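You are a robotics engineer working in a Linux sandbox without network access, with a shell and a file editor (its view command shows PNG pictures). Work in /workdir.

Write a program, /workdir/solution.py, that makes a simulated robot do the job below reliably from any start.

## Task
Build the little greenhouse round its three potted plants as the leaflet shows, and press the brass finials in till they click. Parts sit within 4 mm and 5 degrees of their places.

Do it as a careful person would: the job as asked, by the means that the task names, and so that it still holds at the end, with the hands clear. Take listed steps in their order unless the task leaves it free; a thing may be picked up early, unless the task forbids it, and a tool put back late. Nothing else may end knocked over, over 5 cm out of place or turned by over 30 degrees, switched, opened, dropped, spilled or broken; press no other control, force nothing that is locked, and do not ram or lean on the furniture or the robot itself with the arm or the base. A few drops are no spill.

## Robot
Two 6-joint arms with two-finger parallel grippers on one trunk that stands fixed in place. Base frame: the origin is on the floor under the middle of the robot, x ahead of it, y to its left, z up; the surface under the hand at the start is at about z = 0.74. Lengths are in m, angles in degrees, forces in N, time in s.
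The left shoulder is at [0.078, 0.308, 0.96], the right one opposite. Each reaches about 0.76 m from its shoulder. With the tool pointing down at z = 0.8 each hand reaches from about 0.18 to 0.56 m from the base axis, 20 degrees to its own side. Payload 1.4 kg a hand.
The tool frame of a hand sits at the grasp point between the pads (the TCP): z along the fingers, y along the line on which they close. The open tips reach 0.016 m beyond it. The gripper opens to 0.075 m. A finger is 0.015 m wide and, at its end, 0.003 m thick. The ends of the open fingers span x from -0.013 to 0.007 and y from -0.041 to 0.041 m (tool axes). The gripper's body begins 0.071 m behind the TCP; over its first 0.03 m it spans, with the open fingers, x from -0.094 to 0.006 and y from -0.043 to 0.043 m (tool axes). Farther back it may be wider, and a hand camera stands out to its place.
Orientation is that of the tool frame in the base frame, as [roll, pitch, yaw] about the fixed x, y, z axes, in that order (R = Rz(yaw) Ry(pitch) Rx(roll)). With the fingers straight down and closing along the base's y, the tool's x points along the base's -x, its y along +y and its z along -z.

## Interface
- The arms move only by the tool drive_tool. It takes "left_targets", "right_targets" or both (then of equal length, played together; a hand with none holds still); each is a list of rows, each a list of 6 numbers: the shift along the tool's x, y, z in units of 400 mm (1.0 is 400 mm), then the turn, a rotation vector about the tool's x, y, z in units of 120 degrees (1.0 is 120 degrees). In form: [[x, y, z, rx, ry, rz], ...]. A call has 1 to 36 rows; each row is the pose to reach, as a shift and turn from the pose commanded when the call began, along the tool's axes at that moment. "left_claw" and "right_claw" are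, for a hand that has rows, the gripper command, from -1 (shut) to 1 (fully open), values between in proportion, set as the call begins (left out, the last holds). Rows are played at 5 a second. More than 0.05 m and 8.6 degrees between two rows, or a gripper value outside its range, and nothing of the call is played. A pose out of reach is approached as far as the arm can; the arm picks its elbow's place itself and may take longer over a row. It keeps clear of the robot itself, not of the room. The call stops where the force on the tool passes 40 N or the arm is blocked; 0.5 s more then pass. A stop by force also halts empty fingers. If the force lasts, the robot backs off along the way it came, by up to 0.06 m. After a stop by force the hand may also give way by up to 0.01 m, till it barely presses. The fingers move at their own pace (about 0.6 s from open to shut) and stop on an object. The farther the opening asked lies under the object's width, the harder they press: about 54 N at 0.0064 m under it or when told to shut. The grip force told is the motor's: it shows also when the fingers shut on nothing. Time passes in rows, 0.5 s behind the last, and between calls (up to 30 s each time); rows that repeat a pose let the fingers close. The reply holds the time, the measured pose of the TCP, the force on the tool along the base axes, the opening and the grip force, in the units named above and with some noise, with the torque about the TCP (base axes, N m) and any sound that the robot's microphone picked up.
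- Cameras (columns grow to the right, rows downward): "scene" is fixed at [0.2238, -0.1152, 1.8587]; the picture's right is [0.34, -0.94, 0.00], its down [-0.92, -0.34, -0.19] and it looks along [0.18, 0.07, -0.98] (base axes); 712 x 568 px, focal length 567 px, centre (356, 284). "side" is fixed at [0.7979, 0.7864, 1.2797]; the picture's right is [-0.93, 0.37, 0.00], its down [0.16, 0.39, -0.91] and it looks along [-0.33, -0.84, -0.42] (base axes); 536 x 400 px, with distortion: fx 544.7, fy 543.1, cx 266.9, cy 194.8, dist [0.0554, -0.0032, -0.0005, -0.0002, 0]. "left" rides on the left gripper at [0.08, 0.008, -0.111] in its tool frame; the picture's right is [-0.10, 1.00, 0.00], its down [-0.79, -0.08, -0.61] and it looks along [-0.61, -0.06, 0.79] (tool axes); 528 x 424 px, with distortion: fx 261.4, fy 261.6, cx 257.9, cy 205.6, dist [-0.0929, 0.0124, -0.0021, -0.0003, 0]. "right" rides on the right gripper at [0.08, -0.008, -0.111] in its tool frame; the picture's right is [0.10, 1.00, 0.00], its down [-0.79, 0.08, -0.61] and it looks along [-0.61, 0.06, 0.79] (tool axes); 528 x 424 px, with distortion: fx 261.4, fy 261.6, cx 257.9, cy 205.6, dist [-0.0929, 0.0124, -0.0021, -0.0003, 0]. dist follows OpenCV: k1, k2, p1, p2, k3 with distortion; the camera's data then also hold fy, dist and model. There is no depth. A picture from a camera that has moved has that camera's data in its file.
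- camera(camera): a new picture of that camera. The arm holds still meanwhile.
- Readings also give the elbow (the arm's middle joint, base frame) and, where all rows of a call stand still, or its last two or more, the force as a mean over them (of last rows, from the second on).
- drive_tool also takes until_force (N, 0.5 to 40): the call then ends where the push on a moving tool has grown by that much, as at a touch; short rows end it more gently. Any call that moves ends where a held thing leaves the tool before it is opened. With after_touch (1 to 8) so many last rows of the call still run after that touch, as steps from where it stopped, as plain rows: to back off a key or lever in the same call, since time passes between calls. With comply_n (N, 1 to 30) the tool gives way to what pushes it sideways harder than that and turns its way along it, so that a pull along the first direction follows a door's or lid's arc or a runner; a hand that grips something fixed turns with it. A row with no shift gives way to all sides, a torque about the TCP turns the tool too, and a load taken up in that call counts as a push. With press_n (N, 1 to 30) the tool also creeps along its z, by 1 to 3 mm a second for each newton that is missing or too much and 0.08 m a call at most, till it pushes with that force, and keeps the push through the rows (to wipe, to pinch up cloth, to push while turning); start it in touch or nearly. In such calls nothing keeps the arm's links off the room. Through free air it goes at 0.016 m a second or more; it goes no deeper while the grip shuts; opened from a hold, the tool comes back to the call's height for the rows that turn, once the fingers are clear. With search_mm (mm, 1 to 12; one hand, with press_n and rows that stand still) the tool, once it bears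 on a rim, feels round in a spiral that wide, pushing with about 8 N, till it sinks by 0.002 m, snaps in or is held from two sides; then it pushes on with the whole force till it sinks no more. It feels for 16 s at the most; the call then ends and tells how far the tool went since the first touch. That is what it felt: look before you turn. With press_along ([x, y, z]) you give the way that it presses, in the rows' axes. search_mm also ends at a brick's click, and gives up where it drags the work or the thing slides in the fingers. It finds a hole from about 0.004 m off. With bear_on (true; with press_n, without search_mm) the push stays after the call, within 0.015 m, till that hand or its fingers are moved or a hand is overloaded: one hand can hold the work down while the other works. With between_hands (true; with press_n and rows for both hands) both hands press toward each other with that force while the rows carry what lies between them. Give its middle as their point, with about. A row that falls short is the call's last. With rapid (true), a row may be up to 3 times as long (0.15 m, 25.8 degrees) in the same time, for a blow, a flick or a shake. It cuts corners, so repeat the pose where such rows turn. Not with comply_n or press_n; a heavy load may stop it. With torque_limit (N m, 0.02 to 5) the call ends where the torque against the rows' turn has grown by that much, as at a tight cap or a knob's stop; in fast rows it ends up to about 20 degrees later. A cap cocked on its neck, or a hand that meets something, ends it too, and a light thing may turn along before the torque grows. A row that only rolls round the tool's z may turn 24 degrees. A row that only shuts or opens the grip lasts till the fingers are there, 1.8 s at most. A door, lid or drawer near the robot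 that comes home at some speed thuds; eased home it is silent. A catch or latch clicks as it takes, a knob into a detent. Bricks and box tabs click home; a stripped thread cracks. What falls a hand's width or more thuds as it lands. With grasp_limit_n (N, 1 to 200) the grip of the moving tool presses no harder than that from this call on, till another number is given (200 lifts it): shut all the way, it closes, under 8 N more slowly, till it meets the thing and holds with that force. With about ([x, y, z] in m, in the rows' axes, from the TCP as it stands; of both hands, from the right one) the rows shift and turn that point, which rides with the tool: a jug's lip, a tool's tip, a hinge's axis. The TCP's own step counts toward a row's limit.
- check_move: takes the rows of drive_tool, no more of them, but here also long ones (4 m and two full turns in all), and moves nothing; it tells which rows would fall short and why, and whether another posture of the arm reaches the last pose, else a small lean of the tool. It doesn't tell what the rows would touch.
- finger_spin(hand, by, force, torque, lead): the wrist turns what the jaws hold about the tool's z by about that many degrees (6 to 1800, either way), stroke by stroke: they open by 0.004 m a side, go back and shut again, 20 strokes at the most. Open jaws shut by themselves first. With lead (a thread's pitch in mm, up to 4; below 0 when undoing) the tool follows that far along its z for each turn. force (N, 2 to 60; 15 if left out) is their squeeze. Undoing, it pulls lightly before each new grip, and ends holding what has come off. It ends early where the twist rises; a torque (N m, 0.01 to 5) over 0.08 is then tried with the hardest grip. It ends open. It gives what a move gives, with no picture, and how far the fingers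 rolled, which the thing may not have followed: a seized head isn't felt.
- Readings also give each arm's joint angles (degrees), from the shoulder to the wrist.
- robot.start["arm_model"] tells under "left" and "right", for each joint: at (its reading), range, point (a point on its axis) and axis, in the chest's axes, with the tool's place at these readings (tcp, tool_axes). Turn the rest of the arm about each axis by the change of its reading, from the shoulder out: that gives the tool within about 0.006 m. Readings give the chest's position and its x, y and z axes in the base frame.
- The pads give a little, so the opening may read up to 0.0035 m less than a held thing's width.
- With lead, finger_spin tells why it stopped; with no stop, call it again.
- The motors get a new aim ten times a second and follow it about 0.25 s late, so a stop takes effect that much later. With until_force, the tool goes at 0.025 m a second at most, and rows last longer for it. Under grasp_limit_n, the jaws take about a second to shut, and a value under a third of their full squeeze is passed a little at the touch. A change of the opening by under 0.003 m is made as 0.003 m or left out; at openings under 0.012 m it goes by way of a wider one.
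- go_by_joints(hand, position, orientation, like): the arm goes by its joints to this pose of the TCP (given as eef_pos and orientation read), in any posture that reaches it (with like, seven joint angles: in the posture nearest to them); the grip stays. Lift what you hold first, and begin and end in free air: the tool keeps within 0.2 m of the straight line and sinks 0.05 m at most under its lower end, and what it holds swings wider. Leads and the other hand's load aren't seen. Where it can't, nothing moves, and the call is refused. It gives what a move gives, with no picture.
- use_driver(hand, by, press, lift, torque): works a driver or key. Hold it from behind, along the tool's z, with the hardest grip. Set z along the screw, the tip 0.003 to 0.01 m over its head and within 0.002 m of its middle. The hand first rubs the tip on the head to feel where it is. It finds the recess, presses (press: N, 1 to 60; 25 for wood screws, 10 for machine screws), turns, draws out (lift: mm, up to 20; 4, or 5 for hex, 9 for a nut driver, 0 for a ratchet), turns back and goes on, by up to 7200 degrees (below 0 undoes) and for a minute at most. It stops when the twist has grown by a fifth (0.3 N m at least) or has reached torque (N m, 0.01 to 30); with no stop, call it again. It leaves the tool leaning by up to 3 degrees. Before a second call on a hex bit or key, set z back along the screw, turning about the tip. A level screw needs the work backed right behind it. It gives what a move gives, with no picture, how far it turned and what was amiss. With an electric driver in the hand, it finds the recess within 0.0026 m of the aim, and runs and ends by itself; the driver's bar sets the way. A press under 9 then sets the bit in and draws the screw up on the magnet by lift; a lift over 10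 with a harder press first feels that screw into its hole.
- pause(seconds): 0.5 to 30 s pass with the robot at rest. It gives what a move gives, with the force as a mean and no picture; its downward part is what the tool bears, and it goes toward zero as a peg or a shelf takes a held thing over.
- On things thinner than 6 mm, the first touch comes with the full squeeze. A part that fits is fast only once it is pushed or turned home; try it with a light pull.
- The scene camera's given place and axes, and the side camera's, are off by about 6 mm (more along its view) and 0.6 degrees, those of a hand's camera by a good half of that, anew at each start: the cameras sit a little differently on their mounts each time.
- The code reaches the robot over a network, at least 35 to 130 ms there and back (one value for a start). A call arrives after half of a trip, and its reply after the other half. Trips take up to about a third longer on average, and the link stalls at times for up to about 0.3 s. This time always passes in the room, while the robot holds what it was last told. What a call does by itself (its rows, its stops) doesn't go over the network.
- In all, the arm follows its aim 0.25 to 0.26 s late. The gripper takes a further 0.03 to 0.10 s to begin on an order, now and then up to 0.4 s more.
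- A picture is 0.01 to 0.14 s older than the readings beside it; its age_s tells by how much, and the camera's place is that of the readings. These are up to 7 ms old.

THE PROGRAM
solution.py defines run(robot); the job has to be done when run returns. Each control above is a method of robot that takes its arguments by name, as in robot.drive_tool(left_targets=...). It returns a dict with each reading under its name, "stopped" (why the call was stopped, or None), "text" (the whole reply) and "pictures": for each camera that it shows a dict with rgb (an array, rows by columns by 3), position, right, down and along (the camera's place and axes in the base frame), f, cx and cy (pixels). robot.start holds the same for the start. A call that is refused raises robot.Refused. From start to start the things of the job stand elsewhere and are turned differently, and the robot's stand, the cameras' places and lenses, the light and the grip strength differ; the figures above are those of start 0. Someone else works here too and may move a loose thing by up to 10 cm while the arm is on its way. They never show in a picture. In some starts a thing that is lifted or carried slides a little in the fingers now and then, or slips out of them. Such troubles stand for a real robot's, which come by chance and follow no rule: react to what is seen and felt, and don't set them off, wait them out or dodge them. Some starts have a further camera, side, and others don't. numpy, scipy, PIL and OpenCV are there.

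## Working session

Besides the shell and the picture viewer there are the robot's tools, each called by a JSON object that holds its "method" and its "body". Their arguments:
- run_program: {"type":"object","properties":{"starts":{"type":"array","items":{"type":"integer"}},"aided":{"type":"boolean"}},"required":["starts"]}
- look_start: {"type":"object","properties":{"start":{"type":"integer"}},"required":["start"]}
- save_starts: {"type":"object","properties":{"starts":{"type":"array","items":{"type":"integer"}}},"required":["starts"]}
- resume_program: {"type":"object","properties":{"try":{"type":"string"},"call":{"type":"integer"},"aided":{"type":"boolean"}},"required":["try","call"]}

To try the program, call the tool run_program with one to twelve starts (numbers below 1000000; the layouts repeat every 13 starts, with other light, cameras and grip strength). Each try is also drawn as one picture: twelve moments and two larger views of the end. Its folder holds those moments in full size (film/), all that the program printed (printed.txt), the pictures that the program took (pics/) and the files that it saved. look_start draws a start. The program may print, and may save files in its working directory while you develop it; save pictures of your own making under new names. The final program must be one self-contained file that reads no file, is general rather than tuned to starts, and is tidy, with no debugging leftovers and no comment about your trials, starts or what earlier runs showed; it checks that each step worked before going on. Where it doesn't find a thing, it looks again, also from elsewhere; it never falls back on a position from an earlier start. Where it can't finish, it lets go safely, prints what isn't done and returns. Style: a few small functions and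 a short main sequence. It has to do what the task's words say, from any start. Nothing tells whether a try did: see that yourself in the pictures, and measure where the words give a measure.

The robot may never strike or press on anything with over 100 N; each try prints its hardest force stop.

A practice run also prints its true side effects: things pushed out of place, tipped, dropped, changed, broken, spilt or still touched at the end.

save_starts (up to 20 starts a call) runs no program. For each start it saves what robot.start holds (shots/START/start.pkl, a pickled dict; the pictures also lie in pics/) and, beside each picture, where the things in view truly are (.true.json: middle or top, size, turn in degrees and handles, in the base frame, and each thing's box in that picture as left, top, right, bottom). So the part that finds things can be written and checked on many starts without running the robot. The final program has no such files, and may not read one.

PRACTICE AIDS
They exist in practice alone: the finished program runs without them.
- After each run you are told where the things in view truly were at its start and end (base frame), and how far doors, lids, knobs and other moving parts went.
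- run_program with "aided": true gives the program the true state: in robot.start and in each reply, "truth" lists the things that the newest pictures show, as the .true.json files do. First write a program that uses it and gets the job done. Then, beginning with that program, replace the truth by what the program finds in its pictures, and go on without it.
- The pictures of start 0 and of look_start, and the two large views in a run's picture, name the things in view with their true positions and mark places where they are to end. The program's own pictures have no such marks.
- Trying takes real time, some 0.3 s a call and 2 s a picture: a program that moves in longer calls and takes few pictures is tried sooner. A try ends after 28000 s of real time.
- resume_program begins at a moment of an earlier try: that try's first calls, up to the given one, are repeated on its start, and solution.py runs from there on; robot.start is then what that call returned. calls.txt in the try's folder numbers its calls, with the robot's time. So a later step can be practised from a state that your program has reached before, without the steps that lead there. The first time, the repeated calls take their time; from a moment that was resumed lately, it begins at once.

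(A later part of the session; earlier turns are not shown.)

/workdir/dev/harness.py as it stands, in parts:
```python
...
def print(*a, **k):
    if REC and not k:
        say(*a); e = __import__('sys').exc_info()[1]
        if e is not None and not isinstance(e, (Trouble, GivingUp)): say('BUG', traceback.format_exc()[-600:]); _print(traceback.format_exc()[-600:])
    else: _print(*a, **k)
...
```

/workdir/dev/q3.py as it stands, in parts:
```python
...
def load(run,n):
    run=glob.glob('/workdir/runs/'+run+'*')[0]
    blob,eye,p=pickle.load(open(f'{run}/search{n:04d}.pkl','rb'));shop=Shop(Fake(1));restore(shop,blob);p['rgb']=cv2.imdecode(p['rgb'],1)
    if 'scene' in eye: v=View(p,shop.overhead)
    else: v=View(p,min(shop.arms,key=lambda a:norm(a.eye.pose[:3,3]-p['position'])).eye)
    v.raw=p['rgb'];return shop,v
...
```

```bash
cd /workdir; cat src/g_find.py
```

```text
# ---------------------------------------------------------------- finding the kit and its loose parts

def camera_pose(picture):
    return pose(picture["position"], np.array([picture["right"], picture["down"], picture["along"]]).T)


def level_grid(low, high, height, grain):
    x, y = np.meshgrid(*(np.arange(a, b + grain / 2, grain) for a, b in zip(low, high)), indexing="ij")
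    return np.stack([x, y, np.full(x.shape, height)], -1)


def from_above(bodies, reach, grain):
    """The height and material of some bodies, seen from straight above on a square grid."""
    half = np.ceil(reach / grain) * grain
    grid = level_grid((-half, -half), (half, half), 0.0, grain)
    depth, material, _ = cast(bodies, 20 * Z, unit(grid.reshape(-1, 3) - 20 * Z))
    return 20 - depth.reshape(grid.shape[:2]), material.reshape(grid.shape[:2])


def scene_view(shop):
    return View(shop.picture("scene"), shop.overhead)


def find_kit(shop, picture):
    """Place the mat, and the scene camera with it. False if the picture does not bear it out."""
    shop.overhead = Body("scene camera")
    shop.overhead.put(None, camera_pose(picture), doubt((6, 6, 10), 0.6))
    view, grid = View(picture, shop.overhead), level_grid((-0.1, -0.9), (1.2, 0.9), MAT_TOP, 0.004)
    tone = sample(view.tones, view.project(grid))
    green = np.clip((-0.12 - tone[..., 1]) / 0.1, 0, 1).astype(np.float32)
    found = []
    for yaw in range(-12, 13, 3):
        shop.mat.put(None, pose(R=turn(Z, yaw)))
        material = from_above([shop.mat, shop.base], 0.48, 0.004)[1]
        mat = (material == MATERIAL["mat"]).astype(np.float32)
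        score = cv2.filter2D(green, -1, 2 * mat - cv2.dilate(mat, np.ones((35, 35))), borderType=cv2.BORDER_CONSTANT)
        found.append((score.max(), yaw, grid.reshape(-1, 3)[score.argmax()]))
    _, yaw, middle = max(found, key=lambda f: f[0])
    shop.mat.put(None, pose(middle, turn(Z, yaw)), doubt((15, 15, 0.3), (0.02, 0.02, 3)))
    shop.room.put(None, shop.mat.pose)
    shop.parts = [Part(name, shop.mat, pose(place), doubt(0.8, 0.8)) for name, place in RACKED]
    for reaches in ((6.0, 4.0), (3.0, 2.0)):
        lines = outlines([view], [shop.mat, shop.base] + shop.parts, shop.everything())
        fine_fit([shop.mat, shop.overhead], lines, reaches)
        shop.room.put(None, shop.mat.pose)
    return support([o for o in lines if o.body is shop.base]) > 0.4


def lying(shape, x, y, R):
    """The pose of a part that lies in this attitude with its middle over a point, and the doubt about it."""
    corners = (shape.corners - shape.middle) @ R.T + (x, y, 0)
    under = corners[corners[:, 2] < corners[:, 2].min() + 0.002]
    on, beside = margin(np.array([x, y])) > 0.003, margin(under).max() < 0
    if np.ptp(corners, axis=0).max() < 0.04:  # too small to lie across the edge
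        on, beside = margin(np.array([x, y])) > -0.003, True
    height, unsure = (0, 0.5) if on else (-TABLE_DEPTH, 0.7) if beside else (-TABLE_DEPTH / 2, 4)
    axes = np.kron(np.eye(2), R.T)
    spread = doubt((3, 3, unsure), (2 * unsure, 2 * unsure, np.degrees(0.005 / norm(shape.high - shape.low))))
    return pose((x, y, height - corners[:, 2].min()), R) @ pose(-shape.middle), axes @ spread @ axes.T


def evidence(shop, view, grid, materials):
    """For some materials, how much more the picture looks like them than like the bare mat or table, from 0 to 1."""
    origin, points = view.eye.pose[:3, 3], apply(shop.mat.pose, grid)
    uv = view.project(points)
    coarse = points[::2, ::2]
    behind = cast(shop.everything(), origin, unit(coarse.reshape(-1, 3) - origin))[1].reshape(coarse.shape[:2])
    behind = np.kron(behind, np.ones((2, 2), int))[:len(grid), :grid.shape[1]]
    behind[~view.inside(uv) | (apply(inv(view.eye.pose), points)[..., 2] < 0)] = MATERIAL["clutter"]
    tone = sample(view.tones, uv)
    mat, table = behind == MATERIAL["mat"], np.isin(behind, (MATERIAL["table"], MATERIAL["unknown"]))
    usual = [np.median(tone[ground], 0) if ground.sum() > 200 else TONES[MATERIAL[name]]
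             for ground, name in ((mat, "mat"), (behind == MATERIAL["table"], "table"))]
    near = [cv2.dilate(ground.astype(np.uint8), np.ones((5, 5))) > 0 for ground in (mat, table)]
    free, found = cv2.erode((mat | table).astype(np.uint8), np.ones((2, 2))), {}
    for m in materials:
        glinting = m == MATERIAL["brass"]
        weights = (0.25 if glinting else 1, 1, 1)
        bare = np.min([np.where(n, norm((tone - colour) * weights), 9) for n, colour in zip(near, usual)], 0)
        off = norm((tone - usual[0] + TONES[MATERIAL["mat"]] - TONES[m]) * weights)
        share = 0.8 * bare ** 2 / (bare ** 2 + off ** 2 + 0.0025) * np.exp(-8 * off ** 2) if glinting else bare / (bare + off + 0.03)
        found[m] = (free * share).astype(np.float32)
    return found


def candidates(shop, view, name, R, count, area=mm((-300, -460), (260, 560)), grain=0.002):
    """The places in an area where a part in this attitude looks most likely from above, as (score, x, y, attitude)."""
    kind = KINDS[name]
    reach = norm(kind.shape.high - kind.shape.middle) + 0.008
    height, material = from_above([Body(name, kind.shape, None, lying(kind.shape, 0, 0, R)[0])], reach, grain / 2)
    there = np.isfinite(height).astype(np.uint8)
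    ring = np.subtract(*(cv2.dilate(there, np.ones((1 + round(width / grain),) * 2)) for width in (0.024, 0.008)))
    sizes = {m: np.sqrt(np.sum(material == m)) for m in np.unique(material[there > 0])}
    stencils = {m: 4 * ((material == m) / size ** 2 - ring / ring.sum()) * size / sum(sizes.values()) for m, size in sizes.items()}
    grid = level_grid(*area, np.median(height[there > 0]) - 0.008 * (name in POTS), grain)
    grid[..., 2] -= TABLE_DEPTH * (margin(grid) < 0)
    likely = evidence(shop, view, grid, sizes)
    yaws = np.arange(0, 360 / len(kind.turns) if R[2, 2] > 0.99 else 360, np.degrees(2 * grain / reach))
    scores = np.zeros((len(yaws),) + grid.shape[:2], np.float32)
    for (i, yaw), m in itertools.product(enumerate(yaws), sizes):
        spin = cv2.getRotationMatrix2D((len(there) // 2,) * 2, yaw, 1)
        stencil = cv2.warpAffine(cv2.GaussianBlur(stencils[m], (3, 3), 0), spin, there.shape)[::2, ::2]
        scores[i] += cv2.filter2D(likely[m], -1, stencil, borderType=cv2.BORDER_CONSTANT)
    best, yaw, found = scores.max(0), yaws[scores.argmax(0)], []
    ground = apply(shop.mat.pose, grid.reshape(-1, 3) * (1, 1, 0) + 0.005 * Z)
    gaps = [body.shape.distance(apply(inv(body.pose), ground)).reshape(best.shape) for body in (shop.mat, shop.room)]
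    best[(np.min(gaps, 0) < 0.004) | (np.min(gaps, 0) > 0.0145)] = 0  # in a rack or behind the leaflet, or off the table
    for _ in range(count):
        i = np.unravel_index(best.argmax(), best.shape)
        found.append((best[i], *grid[i][:2], turn(Z, yaw[i]) @ R))
        best[norm(grid - grid[i]) < 0.015] = 0
    return found


def silhouette(view, shape, T, middle, scale, half):
    """A shape's picture, on a square grid of this scale and half width about a pixel."""
    stencil = np.zeros((2 * half + 1,) * 2, np.uint8)
    for corners in np.split((view.project(apply(T, shape.corners)) - middle) / scale + half, len(shape.material)):
        cv2.fillConvexPoly(stencil, cv2.convexHull(np.round(16 * corners).astype(np.int32)), 1, shift=4)
    return stencil.astype(np.float32)


def brass_in(view, uv, scene, distance):
    """How much yellower than its surroundings each pixel of a grid is, from 0 to 1, and whether it is clear of wood and nearer things."""
    _, green, blue = np.moveaxis(np.log(sample(view.rgb, uv) + 4), -1, 0)
    ground = cv2.morphologyEx(cv2.blur(green - blue, (5, 5)), cv2.MORPH_OPEN, cv2.getStructuringElement(cv2.MORPH_ELLIPSE, (37, 37)))
    yellow, coarse = green - blue - np.maximum(ground, np.median(green - blue)), uv[1::3, 1::3]
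    depth, material = (image.reshape(coarse.shape[:2]) for image in cast(scene, view.eye.pose[:3, 3], view.rays(coarse))[:2])
    wood = cv2.dilate(np.uint8(material == MATERIAL["wood"]), np.ones((2, 2)))
    clear = cv2.resize(np.float32((depth > distance - 0.012) & view.inside(coarse, 1) & (wood == 0)), green.shape)
    return np.clip(yellow / max(0.75 * np.percentile(yellow * clear, 100 - 25000 / yellow.size), 0.15), 0, 1) * clear, clear


def by_colour(shop, finial, view, reach):
    """Fit a lying finial by its colour, since its edges mislead on the brown table. Gives the fit's quality, the pose and its doubt."""
    shape, local, origin, grain, half = finial.shape, finial.local, view.eye.pose[:3, 3], 0.0005, 48
    scene, start = [body for body in shop.everything() if body is not finial], apply(inv(shop.mat.pose), origin)[0]
    end_on = finial.inspected and abs(unit(origin - finial.middle()) @ finial.pose[:3, 2]) > 0.7
    rounds = [[0]] * 3 if end_on else [range(0, 360, 10), [way + a for way in (0, 180) for a in range(-15, 16, 5)], range(-4, 5, 2)]
    for turns, reach in zip(rounds, (reach, 0.007, 0.002)):
        at = apply(local, shape.middle)[0]
        middle, scale = view.project(apply(shop.mat.pose, at)[0]), grain * view.focal[0] / norm(at - start)
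        steps = np.arange(-half - int(reach / grain), half + int(reach / grain) + 1)
        uv, fits = middle + scale * np.stack(np.meshgrid(steps, steps), -1), []
        brass, clear = brass_in(view, uv, scene, norm(at - start))
        for angle in turns:
            R = turn(Z, angle) @ local[:3, :3]
            stencil = silhouette(view, shape, shop.mat.pose @ pose(at, R) @ pose(-shape.middle), middle, scale, half)
            _, score, _, corner = cv2.minMaxLoc(cv2.matchTemplate(np.float32(brass - 0.5 * clear), stencil, cv2.TM_CCORR))
            fits.append((score * (1 + 0.025 * finial.inspected * R[:, 2] @ finial.local[:3, 2]), corner, R, stencil))
        _, (i, j), R, stencil = max(fits, key=lambda fit: fit[0])
        ray = view.rays(uv[j + half, i + half])[0] @ shop.mat.pose[:3, :3]
        for _ in range(2):  # a grazing view tells nothing of the distance
            x, y, _ = start + ray * ((apply(local, shape.middle)[0, 2] - start[2]) / ray[2] if ray[2] < -0.33 else norm(at - start))
            local, unsure = lying(shape, x, y, R)
    brass, clear = (image[j:j + 2 * half + 1, i:i + 2 * half + 1] for image in (brass, clear))
    along = 30 * unit(np.subtract(*view.project(apply(shop.mat.pose @ local, mm((0, 0, 0), (0, 0, 30))))))
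    streak = sum(cv2.warpAffine(stencil, np.c_[np.eye(2), s * along], stencil.shape) for s in BOTH)  # a wooden edge goes on, a finial ends
    ring = cv2.dilate(stencil, np.ones((17, 17))) - stencil
    return (brass * (stencil - 0.4 * streak)).sum() / (np.maximum(clear, 0.5) * stencil + brass * ring).sum(), local, unsure


def bear_out(shop, view, part):
    """Fit a guessed part to a view. Gives the share of it that shows."""
    scene = shop.everything() + [part]
    if part.tiny:
        quality, local, unsure = by_colour(shop, part, view, 0.006)
        part.put(shop.mat, local, unsure)
        return quality
    if view.eye is not shop.overhead and part.parent is shop.mat and outlines([view], [part], scene, 2):
        shop.make_out(part, [view], scene)
    if lines := outlines([view], [part], scene, 2):
        fine_fit([part], lines, (2.5, 2.0))
        part.put(part.parent, part.local, part.doubt)
    return support(lines)


def sightings(shop, view, name):
    """Parts of this name that a view may show, lying about or standing in a berth, each with its merit."""
    kind, close, found = KINDS[name], view.eye is not shop.overhead, []
    guesses = [(score, Part(name, shop.mat, *lying(kind.shape, x, y, attitude))) for R in kind.rests[:1 + close]
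               for score, x, y, attitude in candidates(shop, view, name, R, 5)]
    guesses += [(None, Part(name, parent, place, doubt(1.5, 1.5))) for what, parent, place in shop.berths if what == name and close]
    taken = 2 * [p.middle() for p in shop.parts] + [apply(shop.mat.pose, spot)[0] for spot in shop.mirages]
    others = [body for body in shop.standing() if body is not shop.room]
    for score, part in guesses:
        borne = bear_out(shop, view, part) if view.inside(view.project(part.middle()), -60) else 0
        part.plain = 0 if close else borne
        if borne <= 0 or sum(norm(part.middle() - place) < 0.012 for place in taken) >= 2:
            continue
        free = clearance(carried(pose(0.005 * Z) @ part.pose, kind.balls)[None], others)[0] > -0.005
        if score is None:
            found.append((2.5 * (borne - 0.45) * (not part.tiny), part))
        elif free and borne > (BRASSY if part.tiny else 0.5) * close:
            found.append((score * (0.4 + borne) + 0.5 * max(borne - 0.7, 0), part))
    return found


def search(shop, view, least):
    """Add to the known parts the missing ones that a view shows, the plainest first. Gives them with their merits."""
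    names, found = missing(shop), []
    while names:
        rivals = set(names) & set(POTS) if names[0] in POTS else names[:1]
        merit, part = max([s for name in sorted(rivals) for s in sightings(shop, view, name)], key=lambda s: s[0], default=(0, None))
        if merit > least:
            shop.parts.append(part)
            found.append((merit, part))
            names.remove(part.name)
        else:
            names = [name for name in names if name not in rivals]
    return found


def fit_mount(shop, arm):
    """Find how a hand's camera sits from where it sees the fingers. False if they do not show well."""
    shots = []
    for opening in (OPEN, 0.02):
        arm.grip(opening)
        shots.append((shop.view(arm), hand_bodies(arm.opening)))
    for _, (palm, *_) in shots:
        palm.put(None, arm.body.pose)
    lines = lambda: [o for view, hand in shots for o in outlines([view], hand[1:], hand)]
    arm.eye.put(arm.body, arm.eye.local, doubt((3, 3, 4), 0.25))
    for reaches in ((4.0, 3.0), (3.0, 2.0)):
        rough_fit(arm.eye, lines(), doubt((4, 4, 5), 0.1))
        fine_fit([arm.eye], lines(), reaches)
    fine_fit([arm.eye], lines(), (2.0, 1.5))
    return support(lines()) > 0.5


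def get_bearings(shop, arm):
    """Learn an arm's errors by looking at the kit from a few sides."""
    mounted = False
    for i, middle in enumerate([mm(-20, 60 * SIDE[arm.hand], 20), mm(-90, 200, 20), mm(-40, 0, 20)]):
        shop.watch(arm, apply(shop.mat.pose, middle + mm((-90, -120, 0), (90, 120, 0), (-90, 120, 0), (90, -120, 0))), near=0.3 - 0.03 * i)
        mounted = mounted or fit_mount(shop, arm)
        shop.look([arm])
    shop.park(arm)


def spare(shop, name):
    return [p for p in shop.parts if p.name == name and p.home is None]


def missing(shop):
    return list((Counter(LOOSE + [name for name, _ in RACKED]) - Counter(p.name for p in shop.parts)).elements())


def hover(shop, spot, reach, **wishes):
    """Bring a hand camera over a spot of the mat. Gives its arm."""
    points = apply(shop.mat.pose, spot + np.c_[reach * SQUARE, np.zeros(4)])
    arms = shop.arms[::1 if points[:, 1].mean() > 0 else -1]
    return next((arm for arm in arms if shop.watch(arm, points, **wishes)), None)


def peer(shop, spot):
    """Search round a spot of the mat with a hand camera."""
    if missing(shop) and (arm := hover(shop, spot, 0.08, near=0.22, steep=0.9)):
        shop.look([arm])
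        search(shop, shop.view(arm), 0.25)


def inspect(shop, finial):
    """See from straight above which way a finial points. The views on the way to a grip often show it end-on."""
    arm = hover(shop, apply(finial.local, finial.shape.middle)[0], 0.03, near=0.16, steep=1.5)
    if arm and not shop.look([arm], finial):
        shop.forget(finial)
    finial.inspected = True


def follow_leads(shop):
    while (new := [p for p in shop.parts if p.tiny and not p.inspected]) or shop.leads:
        inspect(shop, new[0]) if new else peer(shop, shop.leads.pop())


def off_place(part, goal):
    weights = (0.6, 0.6, 1) if part.kind.slots else 1  # a pane leans with the posts
    return norm((apply(part.local, part.shape.corners) - apply(goal, part.shape.corners)) * weights).max()


def review(shop, part):
    """Look closely at a part that was built in. If it is gone or has shifted, its step is open again."""
    for steep in (0.9, 0.6):
        arm = hover(shop, apply(inv(shop.mat.pose), part.middle())[0], 0.05, steep=steep)
        part.unsettle(2, 2)
        if not arm or (shop.look([arm], part) and off_place(part, part.home) < 0.0045):
            return
    part.home = None
    if part.shown <= 0.4:
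        shop.forget(part)


def take_stock(shop, needed=None):
    """See from overhead that the spare parts and the top of the house lie as they did, and look for the missing parts:
    where they were last known to be, from overhead, and at last all over the mat."""
    follow_leads(shop)
    shop.clear_away()
    view, scene = scene_view(shop), shop.everything()
    for body, reach in ((shop.mat, 6), (shop.mat, 20), (shop.base, 10)):
        refind(body, [b for b in [shop.mat, shop.base] + shop.parts if b.hangs_on(body)], [view], scene, sliding(reach))
    for part in [p for p in shop.parts if p.name in LOOSE and p.home is None]:
        before = part.plain
        part.plain = by_colour(shop, part, view, 0.006)[0] if part.tiny else support(outlines([view], [part], scene, 2))
        if part.plain < 0.75 * before - 0.15:
            shop.forget(part)
    doubted = [p for p in shop.parts if p.name in ("ridge", "roof") and p.home is not None and support(outlines([view], [p], scene, 2)) < 0.45]
    for merit, part in search(shop, view, 0.1):
        if merit < 0.3:
            shop.forget(part)
            shop.berths.append((part.name, shop.mat, part.local))
    for part in doubted:
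        review(shop, part)
    follow_leads(shop)
    for _ in range(2 if missing(shop) != shop.given_up or (needed and not spare(shop, needed)) else 0):
        shop.leads = [mm(x, y, 0) for y, x in itertools.product((-330, -180, -30, 120, 270, 420), (10, -180))]
        follow_leads(shop)
        shop.mirages = [] if missing(shop) else shop.mirages
    shop.given_up = missing(shop)


def survey(shop):
    for arm in shop.arms:
        arm.sync()
        arm.travel(np.array([arm.q, shop.resting(arm)]))
    if not any(find_kit(shop, shop.picture("scene")) for _ in range(3)):
        raise Trouble("the kit is not in sight")
    search(shop, scene_view(shop), 0.3)
    for arm in shop.arms:
        get_bearings(shop, arm)
```

```bash
cd /workdir; cat > dev/q44.py <<'E'
import cv2,glob,json,sys,re,numpy as np
run=sys.argv[1]; tiles=[]
for d in sorted(glob.glob(f'runs/{run}_start*'),key=lambda s:int(s.split('start')[1])):
    f=max(glob.glob(d+'/pics/*_scene.png'),key=lambda s:int(s.split('/')[-1].split('_')[0]))
    j=json.load(open(f[:-3]+'json')); im=cv2.imread(f)
    st=int(d.split('start')[1]); O=[(.56,-.115),(.46,-.015),(.51,-.115),(.56,.035),(.46,-.065),(.51,-.015),(.56,-.015),(.56,-.065),(.51,-.065),(.46,.035),(.56,.035),(.51,.035),(.56,-.015)][st%13]
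    p=np.array([O[0]-.007,O[1]+.005,.88])-j['position']; z=p@j['along']
    u,v=j['cx']+j['f']*(p@j['right'])/z, j['cy']+j['f']*(p@j['down'])/z
    s=320/(0.26*j['f']/z)
    t=cv2.warpAffine(im,np.array([[s,0,160-s*u],[0,s,160-s*v]]),(320,320),flags=cv2.INTER_CUBIC)
    cv2.putText(t,str(st),(4,20),0,.7,(0,255,255),2); tiles.append(t)
while len(tiles)%4: tiles.append(0*tiles[0])
cv2.imwrite('/tmp/a.jpg',np.vstack([np.hstack(tiles[i:i+4]) for i in range(0,len(tiles),4)]),[1,92])
E
python dev/q44.py 044; grep -c . runs/044_start92/calls.txt; grep -i "snap\|click" runs/044_start92/calls.txt | head -3; awk '$2>800 && $2<1250' runs/044_start94/calls.txt | awk '{printf "%s:%s:%s ", $1,$2,substr($4,1,3)}' | cut -c1-6000
```

```text
1102
441:802.6:dri 442:803.8:dri 443:806.2:dri 444:808.8:dri 445:809.7:go_ 446:812.4:dri 447:813.2:go_ 448:813.3:cam 449:814.1:cam 450:823.7:dri 451:824.5:go_ 452:824.7:cam 453:832.8:dri 454:833.7:go_ 455:833.8:cam 456:834.2:cam 457:841.2:dri 458:842.0:go_ 459:842.1:cam 460:842.5:cam 461:851.9:dri 462:852.8:go_ 463:852.9:cam 464:853.8:cam 465:860.5:dri 466:861.4:go_ 467:861.5:cam 468:862.3:cam 469:870.3:dri 470:871.2:go_ 471:871.3:cam 472:872.1:cam 473:878.7:dri 474:879.6:go_ 475:879.7:cam 476:880.6:cam 477:890.7:dri 478:891.6:go_ 479:891.7:cam 480:902.1:dri 481:902.9:go_ 482:903.1:cam 483:905.5:dri 484:905.6:cam 485:908.2:dri 486:908.3:cam 487:910.6:dri 488:911.9:dri 489:914.3:dri 490:920.4:dri 491:921.2:go_ 492:927.2:dri 493:928.0:go_ 494:928.2:cam 495:928.3:cam 496:935.8:dri 497:936.6:go_ 498:940.9:dri 499:941.7:go_ 500:946.2:dri 501:947.0:go_ 502:947.1:cam 503:947.3:cam 504:949.5:dri 505:949.7:cam 506:949.8:cam 507:952.3:dri 508:952.5:cam 509:952.6:cam 510:955.3:dri 511:956.5:dri 512:957.7:dri 513:959.6:dri 514:964.5:dri 515:965.4:go_ 516:971.3:dri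 517:972.2:go_ 518:978.0:dri 519:978.9:go_ 520:979.0:cam 521:979.1:cam 522:981.1:dri 523:981.2:cam 524:981.4:cam 525:983.4:dri 526:983.5:cam 527:983.6:cam 528:985.8:dri 529:987.0:dri 530:988.3:dri 531:990.4:dri 532:996.1:dri 533:996.9:go_ 534:1002.5:dri 535:1003.3:go_ 536:1010.4:dri 537:1011.3:go_ 538:1011.4:cam 539:1011.5:cam 540:1013.7:dri 541:1014.8:dri 542:1015.9:dri 543:1016.0:cam 544:1016.2:cam 545:1019.2:dri 546:1020.2:dri 547:1021.3:dri 548:1021.4:cam 549:1021.6:cam 550:1023.9:dri 551:1024.9:dri 552:1026.7:dri 553:1028.0:dri 554:1029.8:dri 555:1031.2:dri 556:1032.7:dri 557:1034.1:dri 558:1034.9:go_ 559:1035.1:cam 560:1035.2:cam 561:1038.9:dri 562:1040.4:dri 563:1041.8:dri 564:1043.2:dri 565:1044.7:dri 566:1046.1:dri 567:1047.0:go_ 568:1047.1:cam 569:1047.2:cam 570:1051.4:dri 571:1053.5:dri 572:1053.6:cam 573:1053.7:cam 574:1062.0:dri 575:1062.8:go_ 576:1069.7:dri 577:1070.5:go_ 578:1070.6:cam 579:1079.9:dri 580:1080.7:go_ 581:1080.9:cam 582:1083.1:dri 583:1083.3:cam 584:1085.5:dri 585:1085.6:cam 586:1088.0:dri 587:1089.2:dri 588:1091.7:dri 589:1097.0:dri 590:1097.9:go_ 591:1104.8:dri 592:1105.7:go_ 593:1105.8:cam 594:1106.0:cam 595:1108.6:dri 596:1109.7:dri 597:1110.7:dri 598:1110.8:cam 599:1111.0:cam 600:1113.5:dri 601:1115.1:dri 602:1116.7:dri 603:1118.4:dri 604:1119.6:dri 605:1119.7:cam 606:1119.9:cam 607:1123.5:dri 608:1125.2:dri 609:1126.8:dri 610:1128.5:dri 611:1130.3:dri 612:1131.7:dri 613:1131.9:cam 614:1132.0:cam 615:1135.6:dri 616:1136.6:dri 617:1137.6:dri 618:1137.8:cam 619:1137.9:cam 620:1141.1:dri 621:1142.3:dri 622:1143.8:dri 623:1144.8:dri 624:1145.8:dri 625:1146.9:dri 626:1147.9:dri 627:1148.9:dri 628:1150.0:dri 629:1151.0:dri 630:1152.0:dri 631:1153.1:dri 632:1154.1:dri 633:1155.2:dri 634:1156.2:dri 635:1157.2:dri 636:1158.3:dri 637:1158.4:cam 638:1158.5:cam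 639:1162.0:dri 640:1163.6:dri 641:1163.8:cam 642:1163.9:cam 643:1168.0:dri 644:1169.0:dri 645:1170.1:dri 646:1171.1:dri 647:1172.2:dri 648:1174.0:dri 649:1175.0:dri 650:1176.1:dri 651:1176.2:cam 652:1176.3:cam 653:1180.0:dri 654:1181.7:dri 655:1181.8:cam 656:1181.9:cam 657:1185.8:dri 658:1186.8:dri 659:1187.8:dri 660:1188.9:dri 661:1189.9:dri 662:1191.0:dri 663:1192.0:dri 664:1193.8:dri 665:1194.9:dri 666:1195.9:dri 667:1197.0:dri 668:1198.0:dri 669:1199.0:dri 670:1200.1:dri 671:1201.1:dri 672:1203.0:dri 673:1204.8:dri 674:1206.8:dri 675:1209.1:dri 676:1210.9:dri 677:1211.0:cam 678:1211.2:cam 679:1215.1:dri 680:1216.1:dri 681:1218.1:dri 682:1219.0:go_ 683:1225.2:dri 684:1226.0:go_ 685:1226.1:cam 686:1226.3:cam 687:1229.6:dri 688:1230.6:dri 689:1230.7:cam 690:1230.8:cam 691:1234.0:dri 692:1235.1:dri 693:1236.1:dri 694:1237.2:dri 695:1239.0:dri 696:1240.8:dri 697:1242.7:dri 698:1242.8:cam 699:1242.9:cam 700:1245.9:dri 701:1246.9:dri 702:1248.8:dri 703:1249.8:dri 
```

View /tmp/a.jpg

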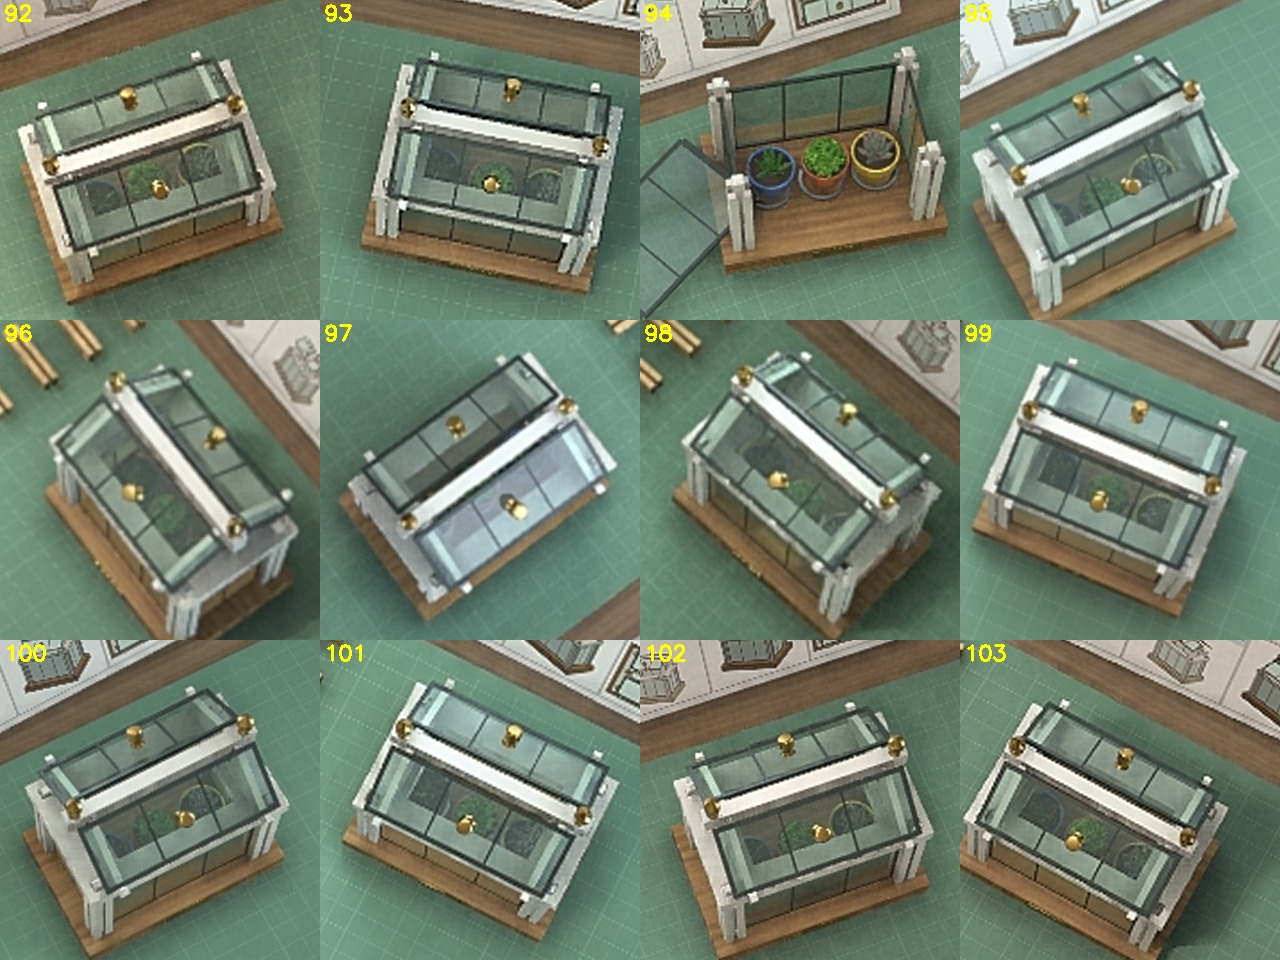

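```bash
cd /workdir; cat > dev/q45.py <<'E'
import cv2,glob,sys,numpy as np
d=glob.glob(f'runs/{sys.argv[1]}*')[0]; tiles=[]
for n in sys.argv[2:]:
    f=glob.glob(f'{d}/pics/{int(n):03d}_*.png')
    if not f: print('none',n); continue
    im=cv2.resize(cv2.imread(f[0]),(528,424)); cv2.putText(im,f[0].split('/')[-1][:-4],(4,20),0,.7,(0,255,255),2); tiles.append(im)
while len(tiles)%3: tiles.append(0*tiles[0])
cv2.imwrite('/tmp/a.jpg',np.vstack([np.hstack(tiles[i:i+3]) for i in range(0,len(tiles),3)]),[1,88])
E
ls runs/044_start94/pics | grep png | sort -n | awk -F_ '{printf "%s%s ", $1, substr($2,1,1)}' | cut -c1-1500; echo; sed -n 395,450p runs/044_start94/calls.txt | awk '{printf "%s:%s:%s ", $1,$2,substr($4,1,3)}'
```

```text
000l 000r 000s 000s 008s 009s 014l 016l 017l 021l 025l 033r 035r 036r 040r 044r 051l 055l 059s 063l 065l 068l 081l 082r 085l 086r 091l 092r 095l 097r 105s 109l 111l 113l 123l 124r 128l 129r 131l 132r 136l 137r 144s 147r 150r 152r 163r 164l 167r 168l 174r 175l 178r 179l 186s 187s 190l 193l 195l 220s 223l 225l 228l 237l 238r 243l 244r 246l 247r 253l 254r 258l 259r 265s 268l 270l 272l 283l 284r 290l 291r 293l 294r 304l 305r 308l 309r 316s 319l 321l 323l 332l 333r 338l 339r 345l 346r 349l 350r 357s 360l 362l 364l 373l 374r 378l 379r 389l 390r 393l 394r 401s 404l 406l 408l 416l 418r 424l 425r 433l 434r 440l 441r 457l 458r 465l 466r 469l 470r 475s 478l 480l 482l 484l 492l 493l 497s 500l 501l 504l 505l 508l 509l 512l 513l 517l 518l 521l 522l 525s 528l 530l 532l 540l 541r 549r 550l 552r 553l 555r 556l 567l 568r 570l 571r 573l 574r 586l 587r 591l 592r 596l 597r 607l 608r 617l 618r 621l 622r 627s 630l 632l 634l 642l 643r 647l 648r 654l 655r 663l 664r 668l 669r 687l 688r 691l 692r 701l 702r 705l 706r 728l 729r 736l 737r 740l 741r 749l 750r 762l 763r 768l 769r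 788l 789r 797l 798r 804l 805r 810l 811r 817l 818r 825l 826r 829l 830r 838l 839r 877l 878r 885l 886r 890l 891r 897l 898r 935l 936r 962l 963r 976l 977r 984l 985r 999l 1000r 1009r 1010l 1012r 1013l 1015r 1016l 1027l 1028r 1030l 1031r 1033l 1034r 1049l 1050r 1055l 1056r 1061l 1062r 1070l 1071r 1079l 1080r 1087l 1088r 1091l 1092r 1100l 1101r 1105l 1106r 1110l 1111r 1120l 1121r 1129l 1130r 1149l 1150r 1157l 1158r 1166l 1167r 1172l 1173r 

395:730.8:dri 396:731.9:dri 397:732.0:cam 398:732.2:cam 399:734.3:dri 400:735.3:dri 401:737.0:dri 402:738.1:dri 403:739.1:dri 404:740.2:dri 405:741.2:dri 406:742.2:dri 407:743.3:dri 408:745.1:dri 409:747.0:dri 410:748.4:dri 411:749.8:dri 412:751.3:dri 413:751.4:cam 414:751.5:cam 415:754.7:dri 416:756.1:dri 417:757.5:dri 418:759.0:dri 419:760.4:dri 420:761.2:go_ 421:761.4:cam 422:761.5:cam 423:764.5:dri 424:766.4:dri 425:766.5:cam 426:766.6:cam 427:774.3:dri 428:775.1:go_ 429:780.8:dri 430:781.6:go_ 431:781.8:cam 432:791.4:dri 433:792.2:go_ 434:792.3:cam 435:794.9:dri 436:795.0:cam 437:797.2:dri 438:797.3:cam 439:799.8:dri 440:799.9:cam 441:802.6:dri 442:803.8:dri 443:806.2:dri 444:808.8:dri 445:809.7:go_ 446:812.4:dri 447:813.2:go_ 448:813.3:cam 449:814.1:cam 450:823.7:dri 
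```

```bash
cd /workdir; cat > dev/q45.py <<'E'
import cv2,glob,sys,numpy as np
d=glob.glob(f'runs/{sys.argv[1]}*')[0]; tiles=[]
pics=sorted([f for f in glob.glob(d+'/pics/*.png') if not f.split('/')[-1].startswith('000')],key=lambda f:int(f.split('/')[-1].split('_')[0]))
cams=[int(l.split()[0]) for l in open(d+'/calls.txt') if l.split()[-1]=='camera' or ' camera' in l]
print(len(pics),len(cams))
for n in sys.argv[2:]:
    f=pics[cams.index(int(n))]
    im=cv2.resize(cv2.imread(f),(528,424)); cv2.putText(im,n+' '+f.split('/')[-1][:-4],(4,20),0,.7,(0,255,255),2); tiles.append(im)
while len(tiles)%3: tiles.append(0*tiles[0])
cv2.imwrite('/tmp/a.jpg',np.vstack([np.hstack(tiles[i:i+3]) for i in range(0,len(tiles),3)]),[1,88])
E
python dev/q45.py 044_start94 431 434 436 438 440 448 449 452 455; sed -n 425,450p runs/044_start94/calls.txt
```

```text
562 562
425 766.5 s camera
426 766.6 s camera
427 774.3 s drive_tool
428 775.1 s go_by_joints
429 780.8 s drive_tool
430 781.6 s go_by_joints
431 781.8 s camera
432 791.4 s drive_tool
433 792.2 s go_by_joints
434 792.3 s camera
435 794.9 s drive_tool
436 795.0 s camera
437 797.2 s drive_tool
438 797.3 s camera
439 799.8 s drive_tool
440 799.9 s camera
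441 802.6 s drive_tool
442 803.8 s drive_tool
443 806.2 s drive_tool
444 808.8 s drive_tool
445 809.7 s go_by_joints
446 812.4 s drive_tool
447 813.2 s go_by_joints
448 813.3 s camera
449 814.1 s camera
450 823.7 s drive_tool
```

View /tmp/a.jpg

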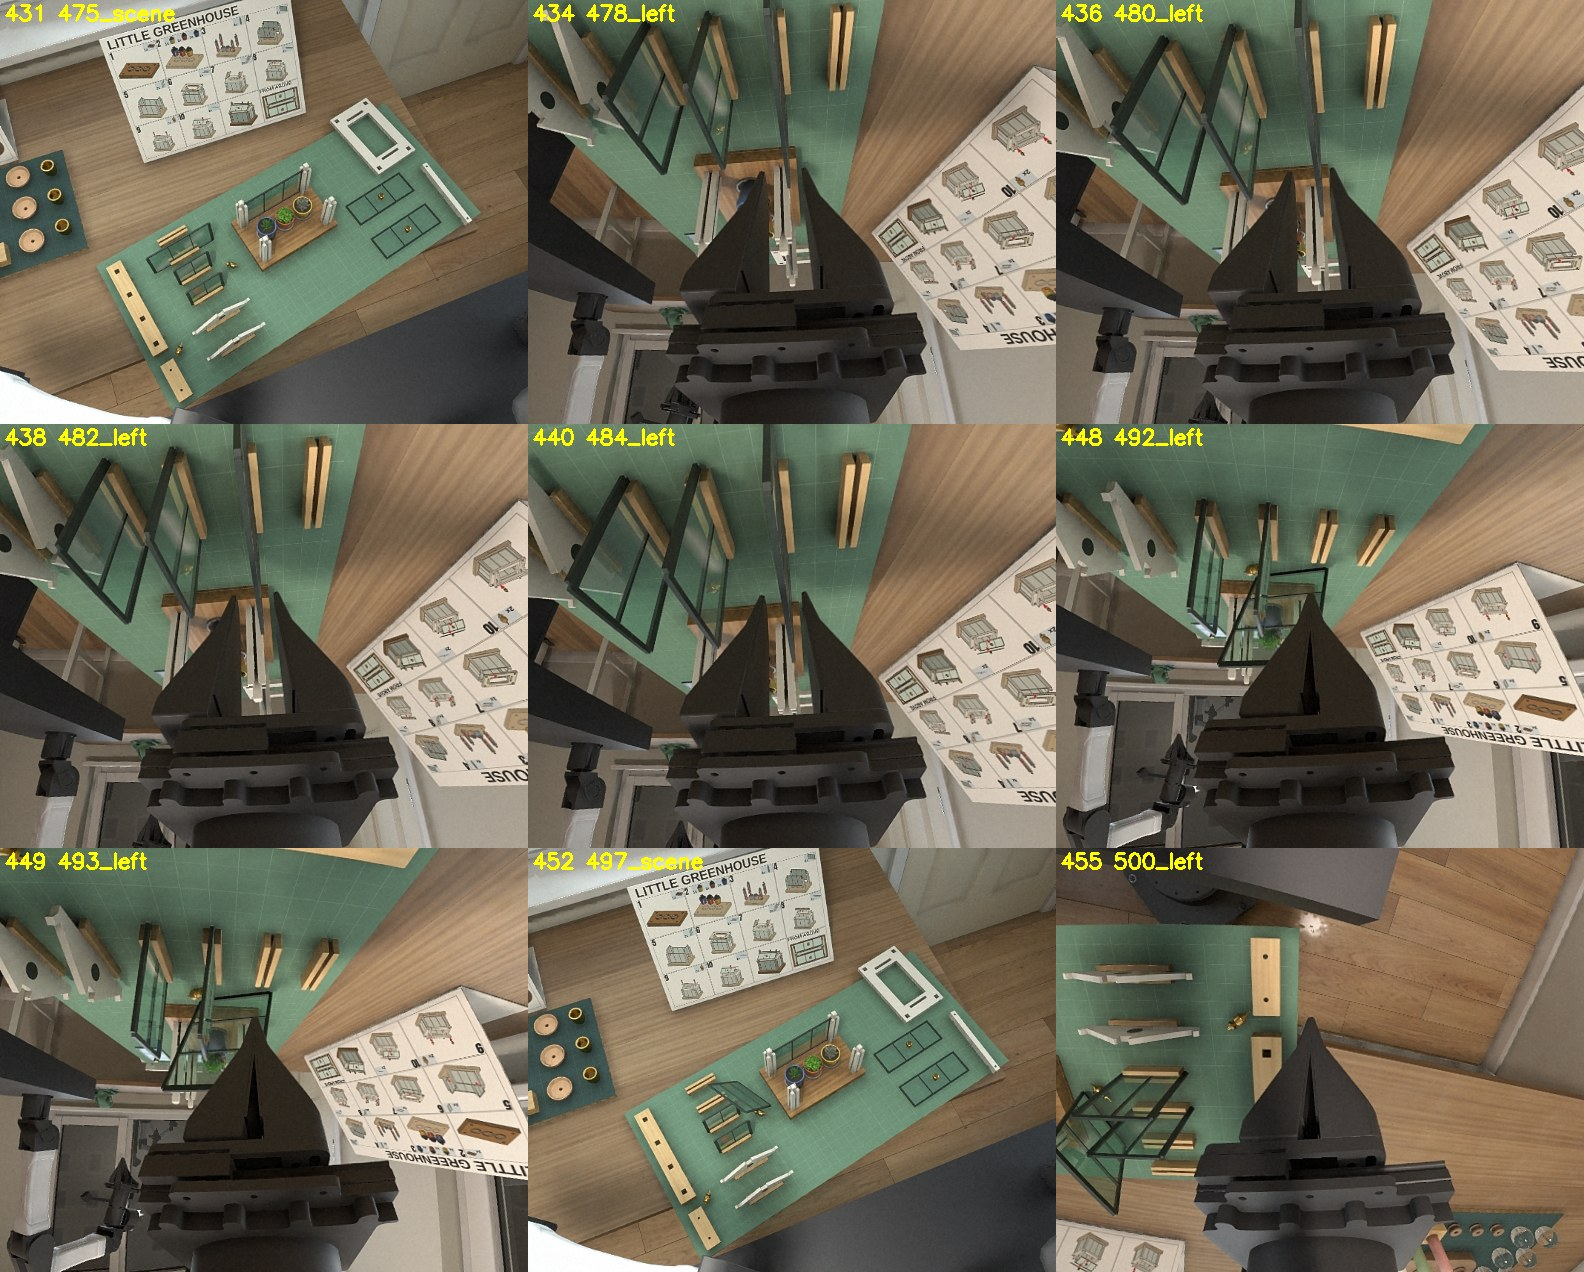

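```bash
cd /workdir; python dev/q45.py 044_start94 463 467 471 475 479 482 486 494 495 538 572 578
```

```text
562 562
```

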